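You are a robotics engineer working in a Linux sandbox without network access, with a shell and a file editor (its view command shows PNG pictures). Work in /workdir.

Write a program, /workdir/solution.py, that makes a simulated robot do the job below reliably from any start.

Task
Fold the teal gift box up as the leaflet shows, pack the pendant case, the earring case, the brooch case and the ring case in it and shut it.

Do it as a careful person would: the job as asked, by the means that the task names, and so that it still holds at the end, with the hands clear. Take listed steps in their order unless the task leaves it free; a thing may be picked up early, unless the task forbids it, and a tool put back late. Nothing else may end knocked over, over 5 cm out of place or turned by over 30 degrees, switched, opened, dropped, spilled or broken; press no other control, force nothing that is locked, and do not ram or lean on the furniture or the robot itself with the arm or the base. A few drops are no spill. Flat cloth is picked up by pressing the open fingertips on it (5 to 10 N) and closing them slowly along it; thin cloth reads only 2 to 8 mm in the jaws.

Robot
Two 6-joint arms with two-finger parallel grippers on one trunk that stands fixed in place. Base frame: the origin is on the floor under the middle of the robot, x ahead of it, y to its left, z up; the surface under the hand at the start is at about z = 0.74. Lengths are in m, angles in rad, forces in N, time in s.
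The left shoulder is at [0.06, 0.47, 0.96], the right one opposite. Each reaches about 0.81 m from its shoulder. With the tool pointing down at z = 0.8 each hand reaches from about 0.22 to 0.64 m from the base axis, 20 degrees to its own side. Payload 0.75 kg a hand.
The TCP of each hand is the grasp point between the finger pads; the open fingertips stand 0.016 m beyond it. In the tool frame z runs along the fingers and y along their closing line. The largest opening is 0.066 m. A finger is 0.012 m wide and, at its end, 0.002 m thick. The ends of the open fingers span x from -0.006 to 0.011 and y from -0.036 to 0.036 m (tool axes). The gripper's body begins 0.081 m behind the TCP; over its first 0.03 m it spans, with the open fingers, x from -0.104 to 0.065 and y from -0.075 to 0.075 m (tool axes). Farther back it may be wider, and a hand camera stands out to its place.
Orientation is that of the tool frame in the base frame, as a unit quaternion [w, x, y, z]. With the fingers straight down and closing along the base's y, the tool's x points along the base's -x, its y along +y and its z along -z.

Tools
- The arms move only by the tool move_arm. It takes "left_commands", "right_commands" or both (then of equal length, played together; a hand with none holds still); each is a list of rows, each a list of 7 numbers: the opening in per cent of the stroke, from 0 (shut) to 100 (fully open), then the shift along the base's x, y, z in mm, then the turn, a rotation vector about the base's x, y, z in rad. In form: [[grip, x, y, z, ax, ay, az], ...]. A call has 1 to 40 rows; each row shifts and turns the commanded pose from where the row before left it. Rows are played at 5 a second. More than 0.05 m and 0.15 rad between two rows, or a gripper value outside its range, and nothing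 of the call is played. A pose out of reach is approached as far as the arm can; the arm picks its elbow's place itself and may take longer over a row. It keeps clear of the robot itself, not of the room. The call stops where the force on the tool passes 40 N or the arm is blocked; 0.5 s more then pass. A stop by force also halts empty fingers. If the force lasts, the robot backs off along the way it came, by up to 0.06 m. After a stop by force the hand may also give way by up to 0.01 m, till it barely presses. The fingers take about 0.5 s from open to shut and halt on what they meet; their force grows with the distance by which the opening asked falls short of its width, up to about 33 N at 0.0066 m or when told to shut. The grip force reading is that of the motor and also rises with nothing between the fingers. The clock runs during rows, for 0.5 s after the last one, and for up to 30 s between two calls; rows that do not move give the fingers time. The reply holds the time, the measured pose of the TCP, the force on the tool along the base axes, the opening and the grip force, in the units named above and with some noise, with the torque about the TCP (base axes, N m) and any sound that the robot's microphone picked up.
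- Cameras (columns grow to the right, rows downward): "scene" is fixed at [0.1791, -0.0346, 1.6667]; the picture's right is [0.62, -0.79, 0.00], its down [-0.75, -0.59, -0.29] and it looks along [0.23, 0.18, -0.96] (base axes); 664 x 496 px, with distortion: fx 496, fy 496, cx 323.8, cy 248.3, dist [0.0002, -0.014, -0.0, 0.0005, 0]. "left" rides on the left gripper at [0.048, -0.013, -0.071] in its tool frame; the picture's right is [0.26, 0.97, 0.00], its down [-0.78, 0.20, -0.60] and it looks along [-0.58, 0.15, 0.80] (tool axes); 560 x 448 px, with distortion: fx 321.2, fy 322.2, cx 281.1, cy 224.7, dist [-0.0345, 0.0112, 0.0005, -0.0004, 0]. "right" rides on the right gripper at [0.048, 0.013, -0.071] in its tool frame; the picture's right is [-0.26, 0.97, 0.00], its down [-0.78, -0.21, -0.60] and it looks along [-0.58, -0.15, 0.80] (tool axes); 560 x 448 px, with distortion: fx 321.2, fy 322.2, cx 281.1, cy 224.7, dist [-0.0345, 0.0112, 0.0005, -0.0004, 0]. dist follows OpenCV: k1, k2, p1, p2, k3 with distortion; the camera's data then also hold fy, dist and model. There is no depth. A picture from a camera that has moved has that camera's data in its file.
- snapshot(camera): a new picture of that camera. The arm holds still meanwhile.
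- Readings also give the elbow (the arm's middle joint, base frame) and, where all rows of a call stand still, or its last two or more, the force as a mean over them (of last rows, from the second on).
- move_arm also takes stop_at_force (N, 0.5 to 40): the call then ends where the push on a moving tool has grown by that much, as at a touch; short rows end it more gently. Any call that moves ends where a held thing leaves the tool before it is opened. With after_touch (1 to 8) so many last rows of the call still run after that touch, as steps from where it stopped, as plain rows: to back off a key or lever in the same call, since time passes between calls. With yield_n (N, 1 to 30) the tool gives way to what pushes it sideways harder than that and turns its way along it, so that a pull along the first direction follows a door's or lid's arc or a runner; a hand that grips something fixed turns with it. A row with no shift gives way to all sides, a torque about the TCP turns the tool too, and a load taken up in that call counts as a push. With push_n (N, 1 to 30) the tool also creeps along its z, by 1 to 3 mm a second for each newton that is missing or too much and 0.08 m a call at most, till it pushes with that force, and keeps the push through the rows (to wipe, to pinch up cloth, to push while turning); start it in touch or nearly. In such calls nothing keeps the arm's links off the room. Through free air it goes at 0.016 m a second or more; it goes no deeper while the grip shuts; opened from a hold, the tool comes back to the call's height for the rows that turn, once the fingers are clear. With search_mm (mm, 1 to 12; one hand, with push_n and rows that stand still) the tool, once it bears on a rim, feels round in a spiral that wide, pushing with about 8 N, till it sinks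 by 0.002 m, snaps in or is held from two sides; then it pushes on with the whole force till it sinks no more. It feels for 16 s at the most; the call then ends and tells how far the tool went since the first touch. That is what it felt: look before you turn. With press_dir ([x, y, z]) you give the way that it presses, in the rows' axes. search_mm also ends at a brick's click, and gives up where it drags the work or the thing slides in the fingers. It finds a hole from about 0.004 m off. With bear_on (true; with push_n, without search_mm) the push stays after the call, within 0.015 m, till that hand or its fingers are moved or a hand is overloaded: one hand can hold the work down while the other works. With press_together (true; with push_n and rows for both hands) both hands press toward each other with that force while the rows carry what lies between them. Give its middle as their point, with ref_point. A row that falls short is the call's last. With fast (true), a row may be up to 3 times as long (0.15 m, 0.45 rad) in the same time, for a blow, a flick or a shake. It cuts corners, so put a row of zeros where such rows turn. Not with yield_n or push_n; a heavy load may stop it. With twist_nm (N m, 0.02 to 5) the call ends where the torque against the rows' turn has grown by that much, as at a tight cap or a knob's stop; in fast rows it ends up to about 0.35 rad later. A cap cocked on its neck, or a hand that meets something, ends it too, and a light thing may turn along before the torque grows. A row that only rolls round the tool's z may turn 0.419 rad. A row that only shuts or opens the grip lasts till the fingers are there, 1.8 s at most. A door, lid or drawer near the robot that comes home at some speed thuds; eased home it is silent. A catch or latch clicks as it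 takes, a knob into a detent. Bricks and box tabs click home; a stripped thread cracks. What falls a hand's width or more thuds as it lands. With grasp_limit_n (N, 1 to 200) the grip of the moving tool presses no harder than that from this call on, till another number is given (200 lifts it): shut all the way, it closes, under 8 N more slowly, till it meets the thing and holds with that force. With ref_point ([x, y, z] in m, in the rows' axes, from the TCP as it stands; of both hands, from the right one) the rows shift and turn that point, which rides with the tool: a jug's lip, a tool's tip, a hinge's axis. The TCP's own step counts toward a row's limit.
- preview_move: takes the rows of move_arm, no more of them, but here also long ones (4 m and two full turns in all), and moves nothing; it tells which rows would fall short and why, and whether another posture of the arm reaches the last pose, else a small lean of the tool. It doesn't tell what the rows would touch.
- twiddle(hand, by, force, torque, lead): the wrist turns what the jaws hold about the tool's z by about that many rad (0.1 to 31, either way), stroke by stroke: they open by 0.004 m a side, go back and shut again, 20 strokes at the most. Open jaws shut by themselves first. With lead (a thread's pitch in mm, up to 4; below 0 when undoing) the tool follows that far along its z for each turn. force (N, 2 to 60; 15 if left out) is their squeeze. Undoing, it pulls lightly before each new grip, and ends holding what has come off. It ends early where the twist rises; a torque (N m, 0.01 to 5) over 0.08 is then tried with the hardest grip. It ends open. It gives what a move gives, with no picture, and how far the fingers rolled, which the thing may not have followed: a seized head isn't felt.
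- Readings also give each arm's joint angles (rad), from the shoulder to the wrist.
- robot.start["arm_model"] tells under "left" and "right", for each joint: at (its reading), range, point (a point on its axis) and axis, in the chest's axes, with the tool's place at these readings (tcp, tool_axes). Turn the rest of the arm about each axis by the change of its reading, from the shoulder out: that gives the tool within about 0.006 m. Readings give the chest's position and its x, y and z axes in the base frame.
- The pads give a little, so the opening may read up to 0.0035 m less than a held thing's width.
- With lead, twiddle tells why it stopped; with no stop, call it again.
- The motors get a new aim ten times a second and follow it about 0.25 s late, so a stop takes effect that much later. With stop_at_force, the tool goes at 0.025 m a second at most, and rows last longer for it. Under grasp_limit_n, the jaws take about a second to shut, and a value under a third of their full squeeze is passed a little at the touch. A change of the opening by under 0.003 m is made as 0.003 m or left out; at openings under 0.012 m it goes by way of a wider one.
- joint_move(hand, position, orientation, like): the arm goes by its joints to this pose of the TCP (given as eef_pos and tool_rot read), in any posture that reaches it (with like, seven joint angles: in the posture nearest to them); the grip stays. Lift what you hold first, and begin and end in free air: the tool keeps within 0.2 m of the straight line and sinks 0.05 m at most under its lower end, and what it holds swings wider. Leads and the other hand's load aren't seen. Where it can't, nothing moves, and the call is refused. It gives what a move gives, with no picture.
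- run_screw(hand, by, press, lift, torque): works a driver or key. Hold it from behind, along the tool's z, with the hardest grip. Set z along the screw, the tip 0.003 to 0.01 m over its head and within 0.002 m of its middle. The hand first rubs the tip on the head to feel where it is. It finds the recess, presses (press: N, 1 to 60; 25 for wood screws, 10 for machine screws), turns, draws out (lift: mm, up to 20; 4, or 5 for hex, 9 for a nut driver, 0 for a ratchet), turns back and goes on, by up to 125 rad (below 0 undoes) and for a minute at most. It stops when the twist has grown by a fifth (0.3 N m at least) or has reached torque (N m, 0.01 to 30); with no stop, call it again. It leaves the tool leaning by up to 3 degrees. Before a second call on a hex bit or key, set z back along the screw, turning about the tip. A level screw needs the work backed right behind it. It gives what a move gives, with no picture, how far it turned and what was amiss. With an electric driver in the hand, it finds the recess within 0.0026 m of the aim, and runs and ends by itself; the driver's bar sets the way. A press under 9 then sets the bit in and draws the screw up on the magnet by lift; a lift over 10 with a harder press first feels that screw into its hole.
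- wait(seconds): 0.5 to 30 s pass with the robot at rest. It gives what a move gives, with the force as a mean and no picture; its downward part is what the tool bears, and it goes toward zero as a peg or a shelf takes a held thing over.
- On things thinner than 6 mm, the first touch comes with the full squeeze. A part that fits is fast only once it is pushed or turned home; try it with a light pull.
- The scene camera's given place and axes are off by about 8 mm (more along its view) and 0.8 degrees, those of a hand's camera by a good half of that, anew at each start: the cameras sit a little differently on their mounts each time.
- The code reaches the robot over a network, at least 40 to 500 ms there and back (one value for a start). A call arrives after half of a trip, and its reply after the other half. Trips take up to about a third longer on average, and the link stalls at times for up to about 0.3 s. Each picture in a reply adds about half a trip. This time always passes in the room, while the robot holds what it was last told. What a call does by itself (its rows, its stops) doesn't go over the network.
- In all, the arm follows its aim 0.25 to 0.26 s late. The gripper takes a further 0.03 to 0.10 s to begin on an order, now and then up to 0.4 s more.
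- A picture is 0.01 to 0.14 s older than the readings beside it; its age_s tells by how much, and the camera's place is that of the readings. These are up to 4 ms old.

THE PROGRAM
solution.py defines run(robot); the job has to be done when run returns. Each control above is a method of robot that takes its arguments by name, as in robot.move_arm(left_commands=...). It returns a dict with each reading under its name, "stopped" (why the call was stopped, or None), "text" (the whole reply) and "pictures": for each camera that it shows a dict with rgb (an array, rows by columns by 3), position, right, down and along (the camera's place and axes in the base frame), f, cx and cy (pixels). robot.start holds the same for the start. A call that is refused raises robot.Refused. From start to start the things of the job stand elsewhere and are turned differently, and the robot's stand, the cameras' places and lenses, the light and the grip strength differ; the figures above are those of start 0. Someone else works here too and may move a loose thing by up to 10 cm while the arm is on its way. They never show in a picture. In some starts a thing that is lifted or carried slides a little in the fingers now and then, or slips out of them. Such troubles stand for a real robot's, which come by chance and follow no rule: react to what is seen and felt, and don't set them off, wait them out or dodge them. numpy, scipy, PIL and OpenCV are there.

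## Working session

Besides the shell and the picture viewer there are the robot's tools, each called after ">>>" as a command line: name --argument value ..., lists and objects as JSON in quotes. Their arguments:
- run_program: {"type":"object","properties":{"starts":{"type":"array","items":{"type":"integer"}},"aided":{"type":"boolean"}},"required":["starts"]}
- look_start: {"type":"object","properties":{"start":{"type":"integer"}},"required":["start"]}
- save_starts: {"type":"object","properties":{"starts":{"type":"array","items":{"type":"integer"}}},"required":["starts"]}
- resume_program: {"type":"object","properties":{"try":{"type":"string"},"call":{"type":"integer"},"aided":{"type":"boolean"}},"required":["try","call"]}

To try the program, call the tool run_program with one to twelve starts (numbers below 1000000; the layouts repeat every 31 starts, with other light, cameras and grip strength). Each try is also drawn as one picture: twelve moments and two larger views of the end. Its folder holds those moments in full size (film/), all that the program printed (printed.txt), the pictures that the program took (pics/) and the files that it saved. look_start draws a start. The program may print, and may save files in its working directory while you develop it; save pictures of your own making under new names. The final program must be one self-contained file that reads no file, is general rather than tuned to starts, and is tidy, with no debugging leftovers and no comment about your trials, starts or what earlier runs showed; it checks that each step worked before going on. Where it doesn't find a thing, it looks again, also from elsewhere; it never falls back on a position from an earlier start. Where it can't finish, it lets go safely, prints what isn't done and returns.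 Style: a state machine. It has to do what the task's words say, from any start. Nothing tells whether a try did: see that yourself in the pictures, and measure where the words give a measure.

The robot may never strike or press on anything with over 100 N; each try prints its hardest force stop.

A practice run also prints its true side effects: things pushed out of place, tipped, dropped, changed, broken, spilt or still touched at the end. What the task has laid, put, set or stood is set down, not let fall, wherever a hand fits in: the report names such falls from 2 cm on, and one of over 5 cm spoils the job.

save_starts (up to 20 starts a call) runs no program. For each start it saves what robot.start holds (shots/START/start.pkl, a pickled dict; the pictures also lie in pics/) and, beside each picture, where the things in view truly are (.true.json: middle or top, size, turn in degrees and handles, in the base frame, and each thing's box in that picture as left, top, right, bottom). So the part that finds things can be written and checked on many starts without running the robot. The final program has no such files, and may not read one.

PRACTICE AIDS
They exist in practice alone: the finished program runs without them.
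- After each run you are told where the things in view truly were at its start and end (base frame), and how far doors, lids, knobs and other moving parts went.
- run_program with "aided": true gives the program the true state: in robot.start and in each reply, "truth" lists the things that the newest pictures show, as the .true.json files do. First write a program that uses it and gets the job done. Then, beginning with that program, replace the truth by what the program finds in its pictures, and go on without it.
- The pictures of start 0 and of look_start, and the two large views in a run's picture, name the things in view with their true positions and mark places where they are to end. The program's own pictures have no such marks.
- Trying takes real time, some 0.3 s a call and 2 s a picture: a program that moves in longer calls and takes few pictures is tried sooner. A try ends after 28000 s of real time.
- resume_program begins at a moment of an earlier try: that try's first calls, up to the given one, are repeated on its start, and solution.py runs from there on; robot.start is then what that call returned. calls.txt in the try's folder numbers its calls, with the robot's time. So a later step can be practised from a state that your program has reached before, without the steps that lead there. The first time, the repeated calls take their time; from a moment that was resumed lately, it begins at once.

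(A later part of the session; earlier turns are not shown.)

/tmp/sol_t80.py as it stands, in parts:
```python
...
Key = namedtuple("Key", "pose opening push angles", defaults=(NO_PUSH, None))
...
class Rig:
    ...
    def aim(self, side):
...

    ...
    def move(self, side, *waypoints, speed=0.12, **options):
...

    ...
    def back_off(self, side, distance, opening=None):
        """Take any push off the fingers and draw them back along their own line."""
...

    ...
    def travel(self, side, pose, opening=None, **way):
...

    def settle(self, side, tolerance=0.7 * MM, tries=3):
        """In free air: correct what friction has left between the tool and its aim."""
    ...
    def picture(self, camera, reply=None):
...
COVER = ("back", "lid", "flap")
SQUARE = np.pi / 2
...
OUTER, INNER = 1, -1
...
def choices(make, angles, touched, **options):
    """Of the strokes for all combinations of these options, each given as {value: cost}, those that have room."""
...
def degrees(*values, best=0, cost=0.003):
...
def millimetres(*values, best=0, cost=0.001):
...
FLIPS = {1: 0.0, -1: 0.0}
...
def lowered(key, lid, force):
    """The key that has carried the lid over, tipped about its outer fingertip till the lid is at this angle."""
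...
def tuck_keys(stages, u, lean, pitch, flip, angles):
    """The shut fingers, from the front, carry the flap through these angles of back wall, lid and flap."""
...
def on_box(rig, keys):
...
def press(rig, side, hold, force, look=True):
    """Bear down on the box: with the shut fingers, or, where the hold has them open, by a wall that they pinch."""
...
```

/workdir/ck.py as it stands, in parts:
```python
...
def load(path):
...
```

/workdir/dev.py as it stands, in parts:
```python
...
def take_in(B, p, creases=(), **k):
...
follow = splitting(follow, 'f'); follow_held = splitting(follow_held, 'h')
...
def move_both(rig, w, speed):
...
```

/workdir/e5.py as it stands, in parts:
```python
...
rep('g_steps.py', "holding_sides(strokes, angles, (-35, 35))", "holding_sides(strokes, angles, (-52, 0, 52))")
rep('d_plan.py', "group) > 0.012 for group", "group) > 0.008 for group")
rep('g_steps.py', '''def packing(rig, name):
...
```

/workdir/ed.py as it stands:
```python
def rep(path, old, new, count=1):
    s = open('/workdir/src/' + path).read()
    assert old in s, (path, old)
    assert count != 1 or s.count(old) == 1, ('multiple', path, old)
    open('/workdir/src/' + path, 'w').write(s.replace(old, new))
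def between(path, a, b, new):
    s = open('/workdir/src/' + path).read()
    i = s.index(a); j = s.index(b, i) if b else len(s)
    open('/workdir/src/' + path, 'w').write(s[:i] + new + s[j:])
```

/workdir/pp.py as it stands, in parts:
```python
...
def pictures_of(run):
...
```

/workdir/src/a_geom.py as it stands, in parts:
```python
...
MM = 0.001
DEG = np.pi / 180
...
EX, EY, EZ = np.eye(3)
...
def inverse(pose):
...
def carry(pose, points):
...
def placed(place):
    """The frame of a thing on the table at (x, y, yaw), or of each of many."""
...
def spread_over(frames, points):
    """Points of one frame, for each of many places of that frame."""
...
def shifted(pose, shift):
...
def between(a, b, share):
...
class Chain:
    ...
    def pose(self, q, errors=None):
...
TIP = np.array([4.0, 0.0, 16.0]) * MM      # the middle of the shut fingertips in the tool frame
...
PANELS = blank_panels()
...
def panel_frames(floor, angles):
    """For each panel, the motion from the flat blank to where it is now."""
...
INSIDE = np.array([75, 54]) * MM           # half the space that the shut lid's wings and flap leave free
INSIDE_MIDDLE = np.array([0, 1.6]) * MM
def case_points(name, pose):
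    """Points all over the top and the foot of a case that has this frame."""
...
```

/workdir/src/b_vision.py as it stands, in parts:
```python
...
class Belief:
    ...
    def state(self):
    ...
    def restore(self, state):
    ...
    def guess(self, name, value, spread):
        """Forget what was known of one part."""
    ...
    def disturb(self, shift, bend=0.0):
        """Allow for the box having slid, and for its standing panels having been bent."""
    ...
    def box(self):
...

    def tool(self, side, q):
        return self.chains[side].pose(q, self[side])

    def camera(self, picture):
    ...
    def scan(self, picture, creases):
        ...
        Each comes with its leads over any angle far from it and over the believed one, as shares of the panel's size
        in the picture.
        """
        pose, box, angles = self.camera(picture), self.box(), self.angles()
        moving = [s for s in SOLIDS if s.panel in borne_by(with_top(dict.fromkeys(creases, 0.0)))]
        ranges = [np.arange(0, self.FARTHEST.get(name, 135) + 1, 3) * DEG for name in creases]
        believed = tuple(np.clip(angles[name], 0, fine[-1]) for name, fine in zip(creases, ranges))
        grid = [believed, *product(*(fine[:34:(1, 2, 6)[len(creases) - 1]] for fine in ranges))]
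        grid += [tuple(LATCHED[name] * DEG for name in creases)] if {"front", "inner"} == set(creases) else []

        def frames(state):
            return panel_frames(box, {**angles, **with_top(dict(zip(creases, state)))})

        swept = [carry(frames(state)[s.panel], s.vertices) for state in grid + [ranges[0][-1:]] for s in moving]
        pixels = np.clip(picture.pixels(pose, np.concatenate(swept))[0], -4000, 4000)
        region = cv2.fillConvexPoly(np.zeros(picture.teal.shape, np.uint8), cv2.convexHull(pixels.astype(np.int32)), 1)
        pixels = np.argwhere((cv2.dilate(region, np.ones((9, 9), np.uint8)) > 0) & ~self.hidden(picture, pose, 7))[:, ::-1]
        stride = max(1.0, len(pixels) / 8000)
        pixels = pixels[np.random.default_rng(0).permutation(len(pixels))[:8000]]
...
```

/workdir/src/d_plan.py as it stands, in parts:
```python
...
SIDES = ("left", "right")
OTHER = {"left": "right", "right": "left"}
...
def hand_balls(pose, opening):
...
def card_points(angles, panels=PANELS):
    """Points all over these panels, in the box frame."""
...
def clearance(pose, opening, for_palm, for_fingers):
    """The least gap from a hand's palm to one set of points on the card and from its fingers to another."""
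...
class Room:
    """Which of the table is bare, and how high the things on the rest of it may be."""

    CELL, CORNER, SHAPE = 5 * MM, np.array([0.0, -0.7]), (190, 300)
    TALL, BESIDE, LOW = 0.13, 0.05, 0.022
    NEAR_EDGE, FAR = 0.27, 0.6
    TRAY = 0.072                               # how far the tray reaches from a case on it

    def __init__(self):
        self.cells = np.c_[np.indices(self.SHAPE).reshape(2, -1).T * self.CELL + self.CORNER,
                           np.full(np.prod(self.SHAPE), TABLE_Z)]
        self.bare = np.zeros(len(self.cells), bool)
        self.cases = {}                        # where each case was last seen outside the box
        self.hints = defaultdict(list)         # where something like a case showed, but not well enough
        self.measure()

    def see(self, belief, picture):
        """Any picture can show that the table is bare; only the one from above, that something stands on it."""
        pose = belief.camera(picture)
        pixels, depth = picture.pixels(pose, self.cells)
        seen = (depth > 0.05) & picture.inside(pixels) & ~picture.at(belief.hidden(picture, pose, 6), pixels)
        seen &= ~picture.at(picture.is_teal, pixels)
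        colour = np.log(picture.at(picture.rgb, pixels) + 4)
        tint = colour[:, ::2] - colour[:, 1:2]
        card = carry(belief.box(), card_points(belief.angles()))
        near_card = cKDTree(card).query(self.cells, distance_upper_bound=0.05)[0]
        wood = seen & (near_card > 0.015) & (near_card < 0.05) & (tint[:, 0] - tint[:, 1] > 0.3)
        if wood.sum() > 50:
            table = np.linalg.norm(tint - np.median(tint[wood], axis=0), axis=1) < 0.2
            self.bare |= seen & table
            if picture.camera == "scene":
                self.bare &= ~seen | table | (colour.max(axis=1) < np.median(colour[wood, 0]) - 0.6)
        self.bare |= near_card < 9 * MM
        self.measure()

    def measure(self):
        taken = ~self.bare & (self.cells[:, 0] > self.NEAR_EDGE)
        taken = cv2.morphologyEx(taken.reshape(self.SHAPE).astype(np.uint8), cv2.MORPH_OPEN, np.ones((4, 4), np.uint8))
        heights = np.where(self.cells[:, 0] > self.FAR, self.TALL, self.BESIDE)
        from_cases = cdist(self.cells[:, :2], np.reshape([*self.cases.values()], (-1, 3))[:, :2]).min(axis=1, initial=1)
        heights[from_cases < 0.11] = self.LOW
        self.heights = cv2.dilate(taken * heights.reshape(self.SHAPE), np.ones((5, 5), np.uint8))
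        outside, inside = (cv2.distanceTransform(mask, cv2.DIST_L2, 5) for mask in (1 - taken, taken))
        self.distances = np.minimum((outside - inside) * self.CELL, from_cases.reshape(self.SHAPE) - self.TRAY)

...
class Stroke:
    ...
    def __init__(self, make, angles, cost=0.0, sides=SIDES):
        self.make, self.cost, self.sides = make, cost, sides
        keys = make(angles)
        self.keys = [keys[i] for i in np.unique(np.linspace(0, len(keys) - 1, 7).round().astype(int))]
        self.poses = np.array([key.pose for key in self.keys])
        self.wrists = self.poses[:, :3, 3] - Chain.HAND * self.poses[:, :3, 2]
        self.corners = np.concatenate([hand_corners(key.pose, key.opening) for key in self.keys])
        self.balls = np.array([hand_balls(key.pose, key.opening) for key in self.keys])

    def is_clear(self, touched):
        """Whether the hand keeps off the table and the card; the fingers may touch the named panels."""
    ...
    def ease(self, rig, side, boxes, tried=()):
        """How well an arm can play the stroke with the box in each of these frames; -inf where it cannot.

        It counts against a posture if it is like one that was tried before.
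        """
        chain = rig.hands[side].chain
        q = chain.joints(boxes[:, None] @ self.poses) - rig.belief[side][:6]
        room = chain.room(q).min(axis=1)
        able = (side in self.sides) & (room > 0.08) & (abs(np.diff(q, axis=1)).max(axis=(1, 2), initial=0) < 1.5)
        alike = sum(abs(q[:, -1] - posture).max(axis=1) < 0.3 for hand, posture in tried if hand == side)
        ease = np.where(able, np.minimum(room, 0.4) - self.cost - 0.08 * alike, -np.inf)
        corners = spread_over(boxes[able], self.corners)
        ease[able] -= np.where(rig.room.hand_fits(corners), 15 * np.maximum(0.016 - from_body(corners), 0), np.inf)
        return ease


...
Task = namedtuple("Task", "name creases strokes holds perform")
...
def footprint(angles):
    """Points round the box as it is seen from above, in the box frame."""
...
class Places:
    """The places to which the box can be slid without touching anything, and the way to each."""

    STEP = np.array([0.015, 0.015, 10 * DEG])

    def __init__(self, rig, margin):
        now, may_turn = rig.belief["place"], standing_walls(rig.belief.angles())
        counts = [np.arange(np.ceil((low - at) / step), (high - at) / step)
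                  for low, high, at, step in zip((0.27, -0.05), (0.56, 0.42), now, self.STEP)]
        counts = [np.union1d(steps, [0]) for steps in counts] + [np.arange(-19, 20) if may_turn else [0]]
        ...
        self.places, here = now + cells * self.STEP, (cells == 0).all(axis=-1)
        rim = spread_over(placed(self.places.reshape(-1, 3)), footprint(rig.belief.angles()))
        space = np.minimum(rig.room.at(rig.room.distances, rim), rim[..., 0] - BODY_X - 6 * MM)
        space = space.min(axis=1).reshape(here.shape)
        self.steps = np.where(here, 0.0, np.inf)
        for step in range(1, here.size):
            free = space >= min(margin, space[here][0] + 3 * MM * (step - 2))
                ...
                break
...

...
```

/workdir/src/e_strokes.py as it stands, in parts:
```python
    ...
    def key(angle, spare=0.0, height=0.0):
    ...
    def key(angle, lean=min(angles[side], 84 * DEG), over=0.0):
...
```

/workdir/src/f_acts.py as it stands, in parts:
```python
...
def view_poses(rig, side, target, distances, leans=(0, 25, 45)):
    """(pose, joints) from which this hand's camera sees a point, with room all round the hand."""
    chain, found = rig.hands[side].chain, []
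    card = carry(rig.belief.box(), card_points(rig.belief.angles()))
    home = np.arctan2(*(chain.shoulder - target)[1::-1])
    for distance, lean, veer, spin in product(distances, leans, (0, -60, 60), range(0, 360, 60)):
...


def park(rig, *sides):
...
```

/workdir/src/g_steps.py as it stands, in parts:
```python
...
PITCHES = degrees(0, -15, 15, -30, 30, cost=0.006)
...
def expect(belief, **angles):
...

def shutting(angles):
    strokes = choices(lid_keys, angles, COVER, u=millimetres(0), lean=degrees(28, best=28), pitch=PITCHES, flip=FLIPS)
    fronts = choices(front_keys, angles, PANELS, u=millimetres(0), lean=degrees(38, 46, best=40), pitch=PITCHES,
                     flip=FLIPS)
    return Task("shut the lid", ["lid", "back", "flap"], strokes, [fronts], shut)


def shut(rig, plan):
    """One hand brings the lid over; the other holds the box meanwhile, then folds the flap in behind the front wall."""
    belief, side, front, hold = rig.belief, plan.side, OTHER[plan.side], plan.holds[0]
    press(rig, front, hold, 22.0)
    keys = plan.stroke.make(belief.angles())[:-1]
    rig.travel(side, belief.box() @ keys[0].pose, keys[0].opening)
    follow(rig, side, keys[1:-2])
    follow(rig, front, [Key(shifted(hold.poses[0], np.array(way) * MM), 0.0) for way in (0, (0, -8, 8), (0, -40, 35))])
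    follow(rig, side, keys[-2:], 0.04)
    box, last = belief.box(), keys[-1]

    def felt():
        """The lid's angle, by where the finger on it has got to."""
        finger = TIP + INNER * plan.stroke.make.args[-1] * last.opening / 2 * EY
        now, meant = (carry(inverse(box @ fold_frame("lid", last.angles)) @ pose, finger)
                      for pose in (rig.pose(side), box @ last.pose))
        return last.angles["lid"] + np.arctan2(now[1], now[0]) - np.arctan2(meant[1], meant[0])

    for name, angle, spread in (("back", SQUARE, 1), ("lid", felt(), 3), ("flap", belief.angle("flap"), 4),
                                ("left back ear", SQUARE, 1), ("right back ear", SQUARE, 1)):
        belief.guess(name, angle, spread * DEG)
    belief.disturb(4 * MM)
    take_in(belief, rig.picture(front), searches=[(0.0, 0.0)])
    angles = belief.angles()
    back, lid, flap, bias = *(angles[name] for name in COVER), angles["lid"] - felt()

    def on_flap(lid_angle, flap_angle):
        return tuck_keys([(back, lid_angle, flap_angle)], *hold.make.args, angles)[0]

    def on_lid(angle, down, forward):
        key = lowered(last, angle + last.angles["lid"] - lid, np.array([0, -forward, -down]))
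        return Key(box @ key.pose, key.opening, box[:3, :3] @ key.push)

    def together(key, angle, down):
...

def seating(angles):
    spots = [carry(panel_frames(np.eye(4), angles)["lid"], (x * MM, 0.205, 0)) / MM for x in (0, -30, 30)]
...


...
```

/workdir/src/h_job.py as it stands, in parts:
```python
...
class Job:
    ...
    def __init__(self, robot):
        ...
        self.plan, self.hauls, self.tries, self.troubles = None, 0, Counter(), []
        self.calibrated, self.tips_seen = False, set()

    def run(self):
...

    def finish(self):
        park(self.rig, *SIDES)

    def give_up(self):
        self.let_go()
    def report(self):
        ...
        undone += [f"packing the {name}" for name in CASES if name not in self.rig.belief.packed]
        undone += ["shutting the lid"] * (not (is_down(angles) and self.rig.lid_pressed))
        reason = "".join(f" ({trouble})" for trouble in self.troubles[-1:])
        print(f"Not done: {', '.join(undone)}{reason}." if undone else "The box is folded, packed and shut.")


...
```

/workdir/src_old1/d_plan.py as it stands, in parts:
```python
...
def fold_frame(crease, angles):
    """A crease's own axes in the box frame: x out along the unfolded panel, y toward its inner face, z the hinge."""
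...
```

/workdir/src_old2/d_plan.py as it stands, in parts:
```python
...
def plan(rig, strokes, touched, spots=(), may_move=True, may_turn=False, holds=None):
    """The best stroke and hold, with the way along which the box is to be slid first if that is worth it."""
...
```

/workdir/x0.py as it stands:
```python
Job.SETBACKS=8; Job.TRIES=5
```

```bash
cd /workdir; for r in 083_start38 084_start77; do awk '/PLAN.*shut/{f=1} f' runs/$r/log.txt | grep -v " both \| f \| grip \| bear " | cut -c1-260 | head -n 24; done
```

```text
699 PLAN 0s shut the lid left 0.18 [0.0, 0.489, -0.262, 1.0] [([-2, -59, 54], [0.0, 0.803, 0.524, 1.0])]  
702  look r ok 111/130 0.97 B 317 82 y-45.7   | T 308 82 741 y-46 t0 bk 30 lid -1? flap 67? Lw 95 Rw 101? 
714  look r ok 63/64 0.91 B 315 83 y-45.4   | T 307 81 741 y-46 t0 bk 91 lid 66 flap 69 Lw 95 Rw 101 
734  look l ok 215/229 0.90 B 294 75 y-36.7 lid 52 bk 54 flap 87 ['lid 18(3,3) bk 90(15,0) flap 123(1,3)', 'lid 54(6,9) bk 54(30,41) flap 105(1,3)'] | T 285 76 741 y-37 t0 bk 53 lid 54 flap 84 Lw 95 Rw 101 
734 == choose t=1911 cpu=40 wall=04:11:40
734 PLAN 0s shut the lid left 0.18 [0.0, 0.489, -0.262, 1.0] [([-2, -58, 54], [0.0, 0.663, 0.524, 1.0])]  
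737  look r ok 88/103 0.96 B 295 77 y-36.9   | T 285 76 741 y-37 t0 bk 53? lid 54 flap 84 Lw 95 Rw 101 
749  look r ok 56/58 0.90 B 297 70 y-37.6   | T 287 70 741 y-38 t0 bk 89 lid 64 flap 84 Lw 97 Rw 101 OFF [('top', 84, '91'), ('in', 96, '88')]
769  look l ok 86/141 0.91 B 295 63 y-34.5 lid 93 bk 56 flap 87 ['lid 63(0,1) bk 72(16,16) flap 90(1,0)', 'lid 54(0,0) bk 54(15,33) flap 72(1,1)'] | T 285 66 741 y-34 t0 bk 55 lid 60 flap 84 Lw 97 Rw 100 OFF [('top', 84, '91'), ('in', 96, '88'), ('lid', 93, '6
772  look r ok 235/243 0.95 B 294 65 y-34.5 lid 68 bk 40 flap 91 ['lid 72(6,6) bk 36(26,27) flap 90(6,0)'] | T 285 66 741 y-34 t0 bk 53? lid 57 flap 84 Lw 97 Rw 100 OFF [('top', 84, '91'), ('in', 96, '88'), ('lid', 68, '57'), ('Rw', 93, '100'), ('flap', 91, '8
772 == choose t=2013 cpu=49 wall=04:15:51
772 PLAN 0s shut the lid left 0.15 [0.0, 0.489, -0.262, 1.0] [([-2, -59, 54], [0.0, 0.803, 0.524, 1.0])]  
774  look r ok 106/127 0.97 B 295 66 y-34.6   | T 285 66 741 y-34 t0 bk 53? lid 57 flap 84 Lw 97 Rw 100 OFF [('top', 84, '91'), ('in', 96, '88'), ('lid', 68, '57'), ('Rw', 93, '100'), ('flap', 91, '84')]
   ! 781 move_arm stopped in row 19 (left hand): the force on the tool passed its limit 
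782 TROUBLE the left hand was stopped: stopped in row 19 (left hand): the force on the tool passed its limit at 40 N (the readings are from after the stop); the commanded pose is now the measured one
792  look s ok 245/281 0.95 B 296 63 y-37.0   | T 288 62 741 y-37 t0 bk 53 lid 57 flap 84 Lw 97 Rw 101? OFF [('bk', 45, '53'), ('lid', 64, '57'), ('Lw', 87, '97')]
794  look l ok 218/247 0.85 B 296 60 y-37.2 lid 58 bk 52 flap 84 ['lid 54(1,2) bk 54(7,19) flap 72(0,0)'] | T 288 62 741 y-37 t0 bk 53 lid 57 flap 84 Lw 97 Rw 101 OFF [('top', 84, '92'), ('in', 96, '87'), ('Lw', 87, '97')]
794 == choose t=2063 cpu=53 wall=04:17:41
794 PLAN 0s shut the lid left 0.06 [0.0, 0.489, -0.262, 1.0] [([-2, -58, 54], [0.0, 0.663, 0.524, 1.0])]  
794 GIVE UP it did not work to shut the lid
END 801 {'pack the pendant case': 2, 'shut the lid': 4} ['the pendant case has moved', 'the left hand was stopped: stopped in row 19 (left hand): the force on the tool passed its limit at 40 N (the readings are from after the stop); the commanded pose is now t
666 PLAN 1s shut the lid left 0.21 [0.0, 0.489, -0.262, 1.0] [([-1, -62, 54], [0.0, 0.803, 0.262, 1.0])] 4 [345.5 -42.5 -28.7]
668  look s ok 112/112 0.84 B 301 -12 y-68.7   | T 306 -13 741 y-69 t0 bk 32? lid -0 flap 68? Lw 95 Rw 101? 
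668 PLAN 1s shut the lid left 0.21 [0.0, 0.489, -0.262, 1.0] [([-1, -62, 54], [0.0, 0.803, 0.262, 1.0])] 4 [345.5 -42.4 -28.7]
670  look l ok 58/60 0.97 B 301 -11 y-68.9   | T 306 -13 741 y-69 t0 bk 32 lid -0 flap 68? Lw 95 Rw 101? 
677  look l ok 74/93 0.97 B 343 -41 y-29.1   | T 349 -43 741 y-29 t0 bk 32 lid -0? flap 68? Lw 95? Rw 101? 
677 == choose t=1603 cpu=137 wall=05:15:53
677 PLAN 0s shut the lid left 0.28 [0.0, 0.489, -0.262, 1.0] [([-1, -62, 54], [0.0, 0.803, 0.262, 1.0])]  
680  look r ok 73/85 0.99 B 342 -41 y-29.0   | T 349 -43 741 y-29 t0 bk 32 lid -0? flap 68? Lw 95? Rw 101? 
692  look r ok 39/39 0.95 B 341 -44 y-29.2   | T 349 -47 741 y-29 t0 bk 91 lid 62 flap 68 Lw 95 Rw 101 
712  look l ok 63/91 0.88 B 303 -51 y-16.2 lid 45 bk 83 flap 87 ['lid 51(10,20) bk 93(43,0) flap 0(3,42)', 'lid 42(2,10) bk 90(16,0) flap 0(0,0)', 'lid 36(2,12) bk 90(21,0) flap 0(0,0)'] | T 306 -60 741 y-16 t0 bk 67 lid 62 flap 35 Lw 95 Rw 101 OFF [('bk', 83,
712 == choose t=1673 cpu=145 wall=05:18:35
712 PLAN 0s shut the lid left 0.15 [0.0, 0.489, -0.262, 1.0] [([-1, -62, 54], [0.0, 0.803, 0.262, 1.0])]  
715  look r FAIL 35/116 0.97 B 303 -51 y-16.2   | T 305 -62 741 y-14 t0 bk 67? lid 50 flap 35 Lw 95 Rw 101 OFF [('flap', 87, '35')]
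716  look s ok 93/119 0.91 B 301 -54 y-15.3   | T 305 -62 741 y-14 t0 bk 67? lid 50 flap 35 Lw 95 Rw 101 OFF [('flap', 87, '35')]
728  look r ok 24/38 0.95 B 299 -60 y-14.5   | T 305 -62 741 y-14 t0 bk 83 lid 70 flap 41 Lw 96 Rw 101 OFF [('bk', 90, '83'), ('flap', 87, '41')]
747  look l ok 126/179 0.89 B 290 -73 y-6.5 lid 113 bk 64 flap 75 ['lid 0(1,2) bk 90(7,0) flap 75(3,5)'] | T 296 -76 741 y-6 t0 bk 75? lid 53 flap 34 Lw 96 Rw 100 OFF [('lid', 113, '53'), ('flap', 75, '34')]
750  look r ok 223/271 0.96 B 291 -74 y-6.6 lid 70 bk 38 flap 17 ['lid 72(5,62) bk 36(20,270) flap 18(12,20)'] | T 296 -76 741 y-6 t0 bk 75? lid 53 flap 34 Lw 96 Rw 100? OFF [('lid', 70, '53'), ('flap', 17, '34')]
750 == choose t=1762 cpu=151 wall=05:21:44
750 PLAN 1s fold the flap up right 0.36 [1.955, 0.0, 0.559, 0.0, 1.0] [([2, 146, 19], [0.384, 0.524, 1.571])]  
752  look l FAIL 0/25 0.59 B 291 -74 y-6.6   | T 296 -76 741 y-6 t0 flap 34 OFF [('bk', 38, '52'), ('lid', 70, '53'), ('flap', 17, '34')]
753  look s ok 149/184 0.91 B 291 -74 y-6.8   | T 296 -76 741 y-6 t0 flap 34 OFF [('bk', 38, '52'), ('lid', 70, '53'), ('Rw', 92, '100'), ('flap', 18, '34')]
759  look r ok 26/40 0.99 B 292 -73 y-5.8   | T 296 -76 741 y-6 t0 flap 34 OFF [('bk', 39, '52'), ('lid', 69, '53'), ('Rw', 92, '100'), ('flap', 19, '34')]
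764   h [112] r [ -1  41 121] miss [-1.3  3.8  4.4] F [-2 -4  9] w 31.0 | T 296 -76 741 y-6 t0 flap 52
766   h [50] r [  0  42 138] miss [ 0.3  0.4 -0.4] F [-1 -2 -3] w 30.0 | T 296 -76 741 y-6 t0 flap 47
```

```bash
cd /workdir; rm -rf src_old6; cp -r src src_old6; grep -n "LATCHED =\|^COVER\|^ROLL" src/*.py; sed -n 330,349p src/a_geom.py; cat > e1.py <<'E'
from ed import *
# ---- table edge
rep('d_plan.py','''    NEAR_EDGE, FAR = 0.27, 0.6
''','''    NEAR, FAR = 0.27, 0.6                      # things stand beyond the first of these, tall ones beyond the second
''')
rep('d_plan.py','''        self.cases = {}  ''','''        self.edge = 0.35                       # the table is known to reach at least this near to the robot
        self.cases = {}  ''')
rep('d_plan.py','''            self.bare |= seen & table
''','''            self.bare |= seen & table
            whole = cv2.morphologyEx((seen & table).reshape(self.SHAPE).astype(np.uint8), cv2.MORPH_OPEN, np.ones((4, 8)))
            self.edge = self.cells[whole.ravel() > 0, 0].min(initial=self.edge)
''')
rep('d_plan.py','''(self.cells[:, 0] > self.NEAR_EDGE)''','''(self.cells[:, 0] > max(self.NEAR, self.edge + 0.02))''')
rep('d_plan.py','''        self.balls = np.array([hand_balls(key.pose, key.opening) for key in self.keys])
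''','''        self.balls = np.array([hand_balls(key.pose, key.opening) for key in self.keys])
        self.bearing = np.array([carry(key.pose, TIP) for key in self.keys if bears or key.push[2] < -1]).reshape(-1, 3)
''')
E
grep -n "Stroke(\|choices(" src/*.py | cut -c1-150; sed -n '/^Key/,/^$/p;/^class Key/,/^$/p' src/*.py; sed -n '/^def lift_keys/,/^def sweep_keys/p' src/e_strokes.py
```

```text
src/a_geom.py:253:LATCHED = {"front": 89.3, "top": 84, "inner": 96, "left side": 88.8, "right side": 88.8, "left front ear": 89.5,
src/e_strokes.py:10:ROLL = ("front", "top", "inner")
src/e_strokes.py:11:COVER = ("back", "lid", "flap")

# ---------------------------------------------------------------- the cases
# A case's frame: origin under its middle, x along its length.

CASES = {"pendant case": np.array([27, 20]) * MM, "earring case": np.array([23, 18]) * MM,
         "brooch case": np.array([25, 18]) * MM, "ring case": np.array([18, 18]) * MM}       # half sizes
CASE_FOOT, CASE_TOP = 3.5 * MM, 20.5 * MM  # over the table, on the tray as on the floor of the box
INSIDE = np.array([75, 54]) * MM           # half the space that the shut lid's wings and flap leave free
INSIDE_MIDDLE = np.array([0, 1.6]) * MM


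def case_points(name, pose):
    """Points all over the top and the foot of a case that has this frame."""
    shares = np.linspace(-1, 1, 9)
    return carry(pose, [(*(CASES[name] * (x, y)), z) for x, y, z in product(shares, shares, (CASE_FOOT, CASE_TOP))])


def lies_inside(name, pose):
    """Whether a case with this frame in the box frame is within the box's free space."""
    return (abs(case_points(name, pose)[:, :2] - INSIDE_MIDDLE) < INSIDE).all()
src/d_plan.py:206:    holds = [Stroke(partial(make, spot, lean * DEG, heading * DEG, spin * DEG), stages[0], lean / 300)
src/e_strokes.py:173:def choices(make, angles, touched, **options):
src/e_strokes.py:175:    strokes = (Stroke(partial(make, *(value for value, _ in combination)), angles, sum(cost for _, cost in combination))
src/f_acts.py:239:                 for grip in choices(partial(wall_keys, wall), angles, [wall, *ROLL], u=millimetres(0, -30, 30),
src/g_steps.py:30:        clamps = choices(partial(clamp_keys, wall), angles, [wall], u=millimetres(0, -25, 25, -49, 49), lean=leans,
src/g_steps.py:44:    strokes = choices(partial(lift_keys, crease), angles, flat, u=millimetres(0, -shift, shift),
src/g_steps.py:86:    strokes = choices(partial(sweep_keys, creases, BENDS[kind][0] * DEG), angles, creases,
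src/g_steps.py:112:    strokes = choices(partial(ear_keys, ear, BENDS["ear"][0] * DEG), angles, [ear, PANELS[ear].parent],
src/g_steps.py:119:    strokes = choices(partial(wall_keys, wall), angles, [wall], u=millimetres(0, -20, 20),
src/g_steps.py:125:    strokes = choices(crimp_keys, angles, ROLL, u=millimetres(0, -30, 30), pitch=PITCHES, flip=FLIPS)
src/g_steps.py:131:    strokes = choices(back_keys, angles, wings, wing=dict.fromkeys(wings, 0.0), along=millimetres(155, 170, best=170),
src/g_steps.py:165:    strokes = choices(roll_keys, angles, [*ROLL, *ears], u=millimetres(0, -15, 15, -30, 30, -45, 45, cost=0.002),
src/g_steps.py:407:    strokes = choices(lid_keys, angles, COVER, u=millimetres(0), lean=degrees(28, best=28), pitch=PITCHES, flip=FLIPS)
src/g_steps.py:408:    fronts = choices(front_keys, angles, PANELS, u=millimetres(0), lean=degrees(38, 46, best=40), pitch=PITCHES,
Key = namedtuple("Key", "pose opening push angles", defaults=(NO_PUSH, None))

def lift_keys(crease, u, pitch, flip, angles, tilt=0.0, end=50 * DEG):
    """One finger stands on the blank, the other takes a flat panel by its edge; tilting the hand raises the edge."""
    length, base, spare = length_of(crease), fold_frame(crease, angles), 6.5 * MM
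    stand = np.array([-min(0.02, STROKE - length - spare), CARD / 2, u])

    def key(angle, spare=0.0, height=0.0):
        reach = edge_at(length, angle, u) - stand
        width = min(np.linalg.norm(reach) + spare, STROKE)
        pose = fork(stand + height * EY, width, INNER, -np.arctan2(reach[1], reach[0]) - tilt, pitch, flip)
        return Key(base @ pose, width, angles={**angles, crease: angle})

    return ([key(0, spare, height * MM) for height in (30, 7, 0)] + [key(angle) for angle in np.linspace(0, end, 7)]
            + [key(end, STROKE, height * MM) for height in (4, 30)])


def last_hinge(creases, angles):
    """The hinge of the last of some panels in a row and its angle, in the fold frame of the first."""
    hinge = (inverse(fold_frame(creases[0], angles)) @ fold_frame(creases[-1], angles))[:3, 3] * (1, 1, 0)
    return hinge, sum(angles[name] for name in creases)


def sweep_keys(creases, end, u, lean, pitch, flip, angles):
```

```bash
cd /workdir; cat > e1.py <<'E'
from ed import *
# ---- table edge
rep('d_plan.py','''    NEAR_EDGE, FAR = 0.27, 0.6
''','''    NEAR, FAR = 0.27, 0.6                      # things stand beyond the first of these, tall ones beyond the second
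''')
rep('d_plan.py','''        self.cases = {}  ''','''        self.edge = 0.35                       # the table is known to come at least this near to the robot
        self.cases = {}  ''')
rep('d_plan.py','''            self.bare |= seen & table
''','''            self.bare |= seen & table
            self.edge = self.cells[self.patches(seen & table, 8).ravel() > 0, 0].min(initial=self.edge)
''')
rep('d_plan.py','''    def measure(self):
        taken = ~self.bare & (self.cells[:, 0] > self.NEAR_EDGE)
        taken = cv2.morphologyEx(taken.reshape(self.SHAPE).astype(np.uint8), cv2.MORPH_OPEN, np.ones((4, 4), np.uint8))
''','''    def patches(self, marked, width):
        """A map of the marked cells, without what is narrower than 4 cells along x or so many along y."""
        return cv2.morphologyEx(marked.reshape(self.SHAPE).astype(np.uint8), cv2.MORPH_OPEN, np.ones((4, width)),
                                borderValue=0)

    def measure(self):
        taken = self.patches(~self.bare & (self.cells[:, 0] > max(self.NEAR, self.edge + 0.01)), 4)
''')
rep('d_plan.py','''        self.balls = np.array([hand_balls(key.pose, key.opening) for key in self.keys])
''','''        self.balls = np.array([hand_balls(key.pose, key.opening) for key in self.keys])
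        tips = np.array([carry(key.pose, TIP) for key in self.keys])
        self.low_tips = tips[tips[:, 2] <= max(0.05, tips[:, 2].min())]
''')
rep('d_plan.py','''        It counts against a posture if it is like one that was tried before.
''','''        It counts against a posture if it is like one that was tried before. The fingers work only over the table.
''')
rep('d_plan.py','''        alike = sum(''','''        inland = spread_over(boxes, self.low_tips)[..., 0].min(axis=1) - rig.room.edge
        able &= inland > 0.012
        alike = sum(''')
rep('d_plan.py','''        ease = np.where(able, np.minimum(room, 0.4) - self.cost - 0.08 * alike, -np.inf)
''','''        cost = self.cost + 0.08 * alike + 5 * np.maximum(0.035 - inland, 0)
        ease = np.where(able, np.minimum(room, 0.4) - cost, -np.inf)
''')
rep('d_plan.py','''    """The places to which the box can be slid without touching anything, and the way to each."""

    STEP = np.array([0.015, 0.015, 10 * DEG])
''','''    """The places to which the box can be slid without touching anything or tipping off the table, and the way to each."""

    STEP = np.array([0.015, 0.015, 10 * DEG])
    WEIGHT = np.array([(0, 0, 0), (0, 0.065, 0)])       # the centre of its weight lies between these, shut and open
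''')
rep('d_plan.py','''        rim = spread_over(placed(self.places.reshape(-1, 3)), footprint(rig.belief.angles()))
''','''        boxes = placed(self.places.reshape(-1, 3))
        rim = spread_over(boxes, footprint(rig.belief.angles()))
''')
rep('d_plan.py','''        self.steps = np.where(here, 0.0, np.inf)
''','''        inland = spread_over(boxes, self.WEIGHT)[..., 0].min(axis=1).reshape(here.shape) - rig.room.edge
        space[inland < min(0.055, inland[here][0])] = -np.inf
        self.steps = np.where(here, 0.0, np.inf)
''')
# ---- inside
rep('a_geom.py','''    """Whether a case with this frame in the box frame is within the box's free space."""
    return (abs(case_points(name, pose)[:, :2] - INSIDE_MIDDLE) < INSIDE).all()''','''    """Whether a case with this frame in the box frame is within the box's walls."""
    return (abs(case_points(name, pose)[:, :2] - INSIDE_MIDDLE) < INSIDE + 8 * MM).all()''')
# ---- shut
between('g_steps.py','def shutting(angles):','def seating(angles):','''def shutting(angles):
    strokes = choices(lid_keys, angles, COVER, u=millimetres(0), lean=degrees(28, best=28), pitch=PITCHES, flip=FLIPS)
    fronts = choices(front_keys, angles, PANELS, u=millimetres(0), lean=degrees(38, 46, best=40), pitch=PITCHES,
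                     flip=FLIPS)
    passing = np.concatenate([card_points({**angles, "back": SQUARE, "lid": lid * DEG}, ["flap"]) for lid in (35, 42, 50)])
    spare = [clearance(hold.poses[0], 0.0, passing, passing) for hold in fronts]
    for hold, room in zip(fronts, spare):
        hold.cost += 25 * max(0, 8 * MM - room)
    fronts = [hold for hold, room in zip(fronts, spare) if room > 0]
    return Task("shut the lid", ["lid", "back", "flap"], strokes, [fronts], shut)


class LidHand:
    """The hand that has carried the lid over, up to this key, and now bears on it."""

    def __init__(self, rig, side, key, flip):
        self.rig, self.side, self.key, self.box = rig, side, key, rig.belief.box()
        self.finger, self.start = TIP + INNER * flip * key.opening / 2 * EY, key.angles["lid"]

    def felt(self):
        """The lid's angle, by where the finger on it has got to."""
        hinge = inverse(self.box @ fold_frame("lid", self.key.angles))
        now, meant = (carry(hinge @ pose, self.finger) for pose in (self.rig.pose(self.side), self.box @ self.key.pose))
        return self.key.angles["lid"] + np.arctan2(now[1], now[0]) - np.arctan2(meant[1], meant[0])

    def at(self, angle, down, forward):
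        """Its key, in the base frame, for the lid at this angle and these forces on it."""
        key = lowered(self.key, angle + self.key.angles["lid"] - self.start, np.array([0, -forward, -down]))
        return Key(self.box @ key.pose, key.opening, self.box[:3, :3] @ key.push)


def shut(rig, plan):
    """One hand brings the lid over; the other holds the box meanwhile, then folds the flap in behind the front wall.

    The first hand leaves by the way it came, so that a lid which springs open again is let up gently.
    """
    belief, side, front, hold = rig.belief, plan.side, OTHER[plan.side], plan.holds[0]
    press(rig, front, hold, 22.0)
    keys = plan.stroke.make(belief.angles())[:-1]
    rig.travel(side, belief.box() @ keys[0].pose, keys[0].opening)
    follow(rig, side, keys[1:-2])
    follow(rig, front, [Key(shifted(hold.poses[0], np.array(way) * MM), 0.0) for way in (0, (0, -8, 8), (0, -40, 35))])
    follow(rig, side, keys[-2:], 0.04)
    hand = LidHand(rig, side, keys[-1], plan.stroke.make.args[-1])
    rig.lid_pressed = any(tuck(rig, hand, hold) for _ in range(3))
    if rig.lid_pressed:
        expect(belief, back=88 * DEG, lid=93 * DEG, flap=87 * DEG)
        rig.lid_pressed = not rig.move(side, hand.at(88 * DEG, 12, 3), hand.at(93 * DEG, 15, 3), speed=0.02)
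    else:
        expect(belief, **SPRUNG)
    off = hand.box[:3, :3] @ (0, 0.003, 0.008)
    rig.move(side, rig.aim(side), shifted(rig.aim(side), off), speed=0.02)
    rig.move(side, *[shifted(hand.box @ key.pose, off) for key in keys[:-7:-1]], speed=0.06)
    rig.back_off(side, 0.04)
    belief.disturb(4 * MM)


def tuck(rig, hand, hold):
    """Fold the flap in and press the lid down behind the fingers. Returns whether the lid came; if not, it is let up."""
    belief, front = rig.belief, OTHER[hand.side]
    for name, angle, spread in (("back", SQUARE, 1), ("lid", hand.felt(), 3), ("flap", belief.angle("flap"), 4),
                                ("left back ear", SQUARE, 1), ("right back ear", SQUARE, 1)):
        belief.guess(name, angle, spread * DEG)
    belief.disturb(4 * MM)
    take_in(belief, rig.picture(front), searches=[(0.0, 0.0)])
    angles = belief.angles()
    back, lid, flap = (angles[name] for name in COVER)
    hand.start, bias = lid, lid - hand.felt()

    def on_flap(lid_angle, flap_angle):
        return tuck_keys([(back, lid_angle, flap_angle)], *hold.make.args, angles)[0]

    def together(key, angle, down):
        rig.move_both({front: on_box(rig, [key]), hand.side: [hand.at(angle, down, key.push[1])]}, 0.025)

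    key, out = on_flap(lid, flap), panel_frames(np.eye(4), angles)["flap"][:3, :3] @ -EZ
    follow(rig, front, [Key(shifted(key.pose, way), 0.0) for way in (0.012 * out - 0.02 * EY, 0.006 * out)], 0.06)
    rig.settle(front)
    for i, stage in enumerate(np.linspace((lid, flap), (lid + 3 * DEG, 115 * DEG), 6)):
        key = on_flap(*stage)
        together(key, *((lid, 4) if i < 2 else (lid - 1.5 * DEG, 0)))
    drop = carry(key.pose, TIP)[2] - 48 * MM
    key = key._replace(pose=shifted(key.pose, (0, -0.15 * drop, -drop)), push=key.push - 1.5 * EZ)
    together(key, lid + 0.4 * DEG * drop / MM - 2 * DEG, 0)
    for force in (6, 10, 14):
        together(key, 80 * DEG, force)
        if hand.felt() + bias > 73 * DEG:
            break
    came = hand.felt() + bias > 70 * DEG
    if not came:
        together(key, lid - 4 * DEG, 0)
    together(Key(shifted(key.pose, (0, -0.014, 0.003)), 0.0), *((81 * DEG, 8) if came else (lid, 0)))
    follow(rig, front, [Key(shifted(key.pose, (0, -0.05, 0.035)), 0.0)])
    return came


''')
E
python3 e1.py; sed -n 250,258p src/a_geom.py; cat ed.py; grep -n "def is_down" -A3 src/*.py; grep -n "def spread" -A3 src/b_vision.py; grep -n "card_points(rig.belief.angles())\|card_points(self.belief.angles())" src/*.py
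```

```text
PANELS = blank_panels()
CREASES = [name for name in PANELS if name != "floor"]
LATCHED = {"front": 89.3, "top": 84, "inner": 96, "left side": 88.8, "right side": 88.8, "left front ear": 89.5,
           "right front ear": 89.5}        # the angles that the tabs hold, in degrees


def panel_frames(floor, angles):
    """For each panel, the motion from the flat blank to where it is now."""
def rep(path, old, new, count=1):
    s = open('/workdir/src/' + path).read()
    assert old in s, (path, old)
    assert count != 1 or s.count(old) == 1, ('multiple', path, old)
    open('/workdir/src/' + path, 'w').write(s.replace(old, new))
def between(path, a, b, new):
    s = open('/workdir/src/' + path).read()
    i = s.index(a); j = s.index(b, i) if b else len(s)
    open('/workdir/src/' + path, 'w').write(s[:i] + new + s[j:])
src/g_steps.py:517:def is_down(angles):
src/g_steps.py-518-    """Whether the lid is so far down that its flap is behind the front wall."""
src/g_steps.py-519-    return angles["back"] > 80 * DEG and angles["back"] + angles["lid"] > 168 * DEG
99:    def spread(self, name):
100-        return np.sqrt(np.diag(self.cov)[self.part[name]])
101-
102-    def state(self):
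src/c_motion.py:234:        card = carry(self.belief.box(), card_points(self.belief.angles()))
src/f_acts.py:13:    card = carry(rig.belief.box(), card_points(rig.belief.angles()))
```

```bash
cd /workdir; cat > e2.py <<'E'
from ed import *
rep('g_steps.py','''

def is_down(angles):
    """Whether the lid is so far down that its flap is behind the front wall."""
    return angles["back"] > 80 * DEG and angles["back"] + angles["lid"] > 168 * DEG
''','')
rep('a_geom.py','''        # the angles that the tabs hold, in degrees
''','''        # the angles that the tabs hold, in degrees
SPRUNG = {"back": 54 * DEG, "lid": 56 * DEG}        # where a lid comes to rest that was pressed down but did not stay


def is_down(angles):
    """Whether the lid is so far down that its flap is behind the front wall."""
    return angles["back"] > 80 * DEG and angles["back"] + angles["lid"] > 168 * DEG
''')
rep('b_vision.py','''    def tool(self, side, q):
''','''    def card(self):
        """Points wherever there may be card: a lid that has not been seen to stay down may have sprung open."""
        angles = self.angles()
        states = [angles, {**angles, **SPRUNG}] if is_down(angles) and self.spread("lid")[0] > 5 * DEG else [angles]
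        return carry(self.box(), np.concatenate([card_points(state) for state in states]))

    def tool(self, side, q):
''')
rep('b_vision.py','''if {"front", "inner"} == set(creases) else []
''','''if {"front", "inner"} == set(creases) else []
        grid += [tuple(map(SPRUNG.get, creases, believed))] if is_down(angles) else []
''')
rep('c_motion.py','card = carry(self.belief.box(), card_points(self.belief.angles()))','card = self.belief.card()')
rep('f_acts.py','''    chain, found = rig.hands[side].chain, []
    card = carry(rig.belief.box(), card_points(rig.belief.angles()))
''','''    chain, card, found = rig.hands[side].chain, rig.belief.card(), []
''')
rep('d_plan.py','''        card = carry(belief.box(), card_points(belief.angles()))
        near_card = cKDTree(card).query''','''        near_card = cKDTree(belief.card()).query''')
rep('h_job.py','''        self.calibrated, self.tips_seen = False, set()
''','''        self.calibrated, self.tips_seen, self.done = False, set(), False
''')
rep('h_job.py','''    def finish(self):
        park(self.rig, *SIDES)
''','''    def finish(self):
        park(self.rig, *SIDES)
        self.done = True
''')
rep('h_job.py','''        undone += ["shutting the lid"] * (not (is_down(angles) and self.rig.lid_pressed))
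        reason = "".join(f" ({trouble})" for trouble in self.troubles[-1:])
        print(f"Not done: {', '.join(undone)}{reason}." if undone else "The box is folded, packed and shut.")''','''        reason = "".join(f" ({trouble})" for trouble in self.troubles[-1:])
        print("The box is folded, packed and shut." if self.done
              else f"Not done: {', '.join(undone + ['seeing the lid shut'])}{reason}.")''')
E
python3 e2.py; tail -c 300 src/g_steps.py; ./mk.sh x0.py; grep -n "room" dev.py | head; cat > t86.py <<'E'
from pp import *
import glob
for run in sys.argv[1:]:
    d='runs/'+run
    cks=sorted(glob.glob(d+'/ck_*.pkl'),key=lambda f:int(f.split('_')[-1][:-4]))
    n0=int(cks[0].split('_')[-1][:-4]); job=load(cks[0][5:]); B=job.rig.belief; st=B.state()
    starts,pics,C=pictures_of(run); room=Room(); out=[]; T={}
    for n in sorted(pics):
        if n>n0: break
        p=pics[n][0](); T=pics[n][2]; B.restore(st)
        if take_in(B,p,searches=()) is None: out.append(p.camera[0]+'-'); continue
        r=Room(); r.see(B,p); out.append('%s%d'%(p.camera[0],r.edge*1000))
    for n in pics: T={**pics[n][2],**T}
    print(run,'cloth',T.get('polishing cloth',{}).get('centre',[0])[0],'t-shirt',[v['centre'][0] for k,v in T.items() if 'shirt' in k][:1],' '.join(out),flush=True)
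E
(python3 t86.py 087_start70 087_start59 087_start48 087_start50 087_start52 087_start55 > o1.txt 2>&1 &  python3 t86.py 087_start57 087_start62 087_start66 087_start67 087_start71 087_start77 > o2.txt 2>&1; wait); cat o1.txt o2.txt
```

```text
 follow it down."""
    key = plan.stroke.keys[0]
    press(rig, plan.side, plan.stroke, 5.0)
    follow(rig, plan.side, [Key(shifted(key.pose, (0.044 - carry(key.pose, TIP)[2]) * EZ), 0.0, -10 * EZ)], 0.02)
    rig.lid_pressed = True
    unpress(rig, plan.side)
    expect(rig.belief, lid=93 * DEG)
106:    pickle.dump(dict(n=rig.robot.n, mean=B.mean, cov=B.cov, packed=B.packed, hands={s: {k: v for k, v in vars(h).items() if k != 'chain'} for s, h in rig.hands.items()}, truth=rig.robot.truth, bare=np.packbits(rig.room.bare), cases=rig.room.cases, hauls=job.hauls), open('ck_%d.pkl' % rig.robot.n, 'wb'))
110:    rig.robot.truth = {**c['truth'], **rig.robot.truth}; rig.room.bare = np.unpackbits(c['bare'])[:len(rig.room.bare)] > 0; rig.room.cases = c['cases']; rig.room.measure(); job.hauls = c['hauls']; job.calibrated = True
Traceback (most recent call last):
  File "/workdir/t86.py", line 11, in <module>
    if take_in(B,p,searches=()) is None: out.append(p.camera[0]+'-'); continue
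       ~~~~~~~^^^^^^^^^^^^^^^^^
  File "solution.py", line 2755, in take_in
    off = [(SHORT[k], round(B.angle(k) / DEG), tang(k)) for k in SHORT if tang(k) != '-' and tang(k)[-1] != '?' and abs(float(tang(k)) - B.angle(k) / DEG) > 6]
                                                                          ~~~~^^^
  File "solution.py", line 2719, in tang
    return '%.0f%s' % (t['now'], '' if n in R.fresh else '?') if t else '-'
                                            ^^^^^^^
AttributeError: 'R0' object has no attribute 'fresh'
Traceback (most recent call last):
  File "/workdir/t86.py", line 11, in <module>
    if take_in(B,p,searches=()) is None: out.append(p.camera[0]+'-'); continue
       ~~~~~~~^^^^^^^^^^^^^^^^^
  File "solution.py", line 2755, in take_in
    off = [(SHORT[k], round(B.angle(k) / DEG), tang(k)) for k in SHORT if tang(k) != '-' and tang(k)[-1] != '?' and abs(float(tang(k)) - B.angle(k) / DEG) > 6]
                                                                          ~~~~^^^
  File "solution.py", line 2719, in tang
    return '%.0f%s' % (t['now'], '' if n in R.fresh else '?') if t else '-'
                                            ^^^^^^^
AttributeError: 'R0' object has no attribute 'fresh'
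```

```bash
cd /workdir; sed -n 40,125p dev.py | cut -c1-220
```

```text
def tstate():
    R = JOB[0].rig.robot; b = R.truth.get('teal gift box')
    return ('T %.0f %.0f %.0f y%.0f t%s ' % (*np.array(b['centre']) * 1000, b['yaw'], b['tilt']) if b else '') + ' '.join('%s %s' % (SHORT[k], tang(k)) for k in focus()) if b else ''
def st(rig, side, tag=''):
    h = rig.hands[side]; inv = inverse(rig.belief.box())
    p = carry(inv @ rig.pose(side), TIP) * 1000; a = carry(inv @ rig.aim(side), TIP) * 1000
    say('%3d   %s %s' % (rig.robot.n, tag, side[0]), p.round().astype(int), 'miss', p - a, 'F', (inv[:3, :3] @ h.force).round().astype(int), 'w %.1f' % (h.width * 1000), '|', tstate())
def overlay(B, p, name):
    im = np.ascontiguousarray(p.rgb[..., ::-1].clip(0, 255).astype(np.uint8))
    px, ac, _ = B.box_edges(p, B.hidden(p, B.camera(p), 7))
    if len(px):
        off, ok = p.falling_edges(p.teal, px, ac, np.full(len(px), 2.5), 4)
        for u, o, k in zip(px, off, ok): cv2.circle(im, tuple(np.round(u * 16).astype(int)), 14, (0, 255, 255) if k and abs(o) < 1.3 else (0, 0, 255), -1, shift=4)
    cv2.imwrite(name + '.jpg', im)
SCANS = []
Belief.quality = 0, 0
_agreement = Belief.agreement
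def agreement(self, p, panels):
    r = _agreement(self, p, panels)
    if len(panels) == len(PANELS): self.quality = r
    return r
Belief.agreement = agreement
_scan = Belief.scan
def scan(self, p, c):
    r = _scan(self, p, c); SCANS.append(' '.join('%s %.0f(%.0f,%.0f)' % (SHORT[k], a / DEG, 100 * l, 100 * m) for k, (a, l, m) in r.items())); return r
Belief.scan = scan
_take_in = take_in
def take_in(B, p, creases=(), **k):
    SCANS.clear(); r = _take_in(B, p, creases, **k); R = JOB[0].rig.robot
    if PICS: overlay(B, p, 'o%03d' % R.n)
    off = [(SHORT[k], round(B.angle(k) / DEG), tang(k)) for k in SHORT if tang(k) != '-' and tang(k)[-1] != '?' and abs(float(tang(k)) - B.angle(k) / DEG) > 6]
    say('%3d  look' % R.n, p.camera[0], 'ok' if r is not None else 'FAIL', '%d/%d' % B.quality, 'B %.0f %.0f y%.1f' % tuple(B['place'] * (1000, 1000, 1 / DEG)), ' '.join('%s %.0f' % (SHORT[k], B.angle(k) / DEG) for k in 
_find_case = find_case
def find_case(B, p, name, near, reach):
    pl, sc = _find_case(B, p, name, near, reach); R = JOB[0].rig.robot; t = R.truth.get(name)
    say('%3d  case' % R.n, p.camera[0], name[:4], '%.2f' % sc, None if pl is None else pl * (1000, 1000, 1 / DEG), t and (t['centre'], t['yaw'], t['tilt'])); return pl, sc
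def splitting(f, tag):
    def g(rig, side, keys, *a, **k):
        keys = list(keys); P = JOB[0].plan; n = 2 if P and any(s in P.task.name for s in SPLIT) else 999
        for i in range(0, len(keys), n):
            try: f(rig, side, keys[i:i + n], *a, **k)
            finally:
                A = keys[i:i + n][-1].angles
                st(rig, side, tag + (' ' + str([round(A[c] / DEG) for c in (ROLL if 'inner' in P.task.creases else P.task.creases)]) if A and P else ''))
    return g
follow = splitting(follow, 'f'); follow_held = splitting(follow_held, 'h')
_grip = Rig.grip
def grip(rig, side, *a, **k):
    r = _grip(rig, side, *a, **k); st(rig, side, 'grip %s' % k.get('grasp_limit_n', '')); return r
Rig.grip = grip
_bear = Rig.bear
def bear(rig, side, f):
    n = rig.robot.n; _bear(rig, side, f)
    if rig.robot.n > n: st(rig, side, 'bear %s' % f)
Rig.bear = bear
_both = Rig.move_both
def move_both(rig, w, speed):
    r = _both(rig, w, speed); st(rig, list(w)[0], 'both'); return r
Rig.move_both = move_both
_plan_any = plan_any
def plan_any(rig, makers, content):
    t = time.process_time(); P, way = _plan_any(rig, makers, content)
    num = lambda m: [round(float(a), 3) for a in m.args if isinstance(a, (int, float))]
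    say('%3d PLAN %.0fs' % (rig.robot.n, time.process_time() - t), P.task.name, P.side, '%.2f' % P.score, num(P.stroke.make), [(np.round(h.poses[0][:3, 3] * 1000).astype(int).tolist(), num(h.make)) for h in P.holds], len
def checkpoint(job):
    rig = job.rig; B = rig.belief
    pickle.dump(dict(n=rig.robot.n, mean=B.mean, cov=B.cov, packed=B.packed, hands={s: {k: v for k, v in vars(h).items() if k != 'chain'} for s, h in rig.hands.items()}, truth=rig.robot.truth, bare=np.packbits(rig.room.b
def restore(job, path):
    rig = job.rig; c = pickle.load(open(path, 'rb')); rig.robot.n = c['n']; B = rig.belief; B.mean, B.cov, B.packed = c['mean'], c['cov'], c['packed']
    for s, h in rig.hands.items(): vars(h).update(c['hands'][s])
    rig.robot.truth = {**c['truth'], **rig.robot.truth}; rig.room.bare = np.unpackbits(c['bare'])[:len(rig.room.bare)] > 0; rig.room.cases = c['cases']; rig.room.measure(); job.hauls = c['hauls']; job.calibrated = True
    if B.angle('top') + B.angle('inner') > 160 * DEG: B.lock_front()
class Halt(Exception): pass
class DevJob(Job):
    def find(self):
        if RESUME and not self.calibrated: restore(self, RESUME); return (lambda: THEN(self)) if THEN else self.choose
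        return Job.find(self)
    def choose(self):
        checkpoint(self); say('%3d == choose t=%.0f cpu=%.0f wall=%s' % (self.rig.robot.n, self.rig.robot.last.get('clock', 0), time.process_time(), time.strftime('%H:%M:%S'))); return Job.choose(self)
    def perform(self):
        if STOP and STOP(self): raise Halt(self.plan.task.name)
        return Job.perform(self)
    def recover(self):
        say('%3d TROUBLE' % self.rig.robot.n, self.troubles[-1]); return Job.recover(self)
    def give_up(self):
        say('%3d GIVE UP' % self.rig.robot.n, self.troubles[-1]); return Job.give_up(self)
```

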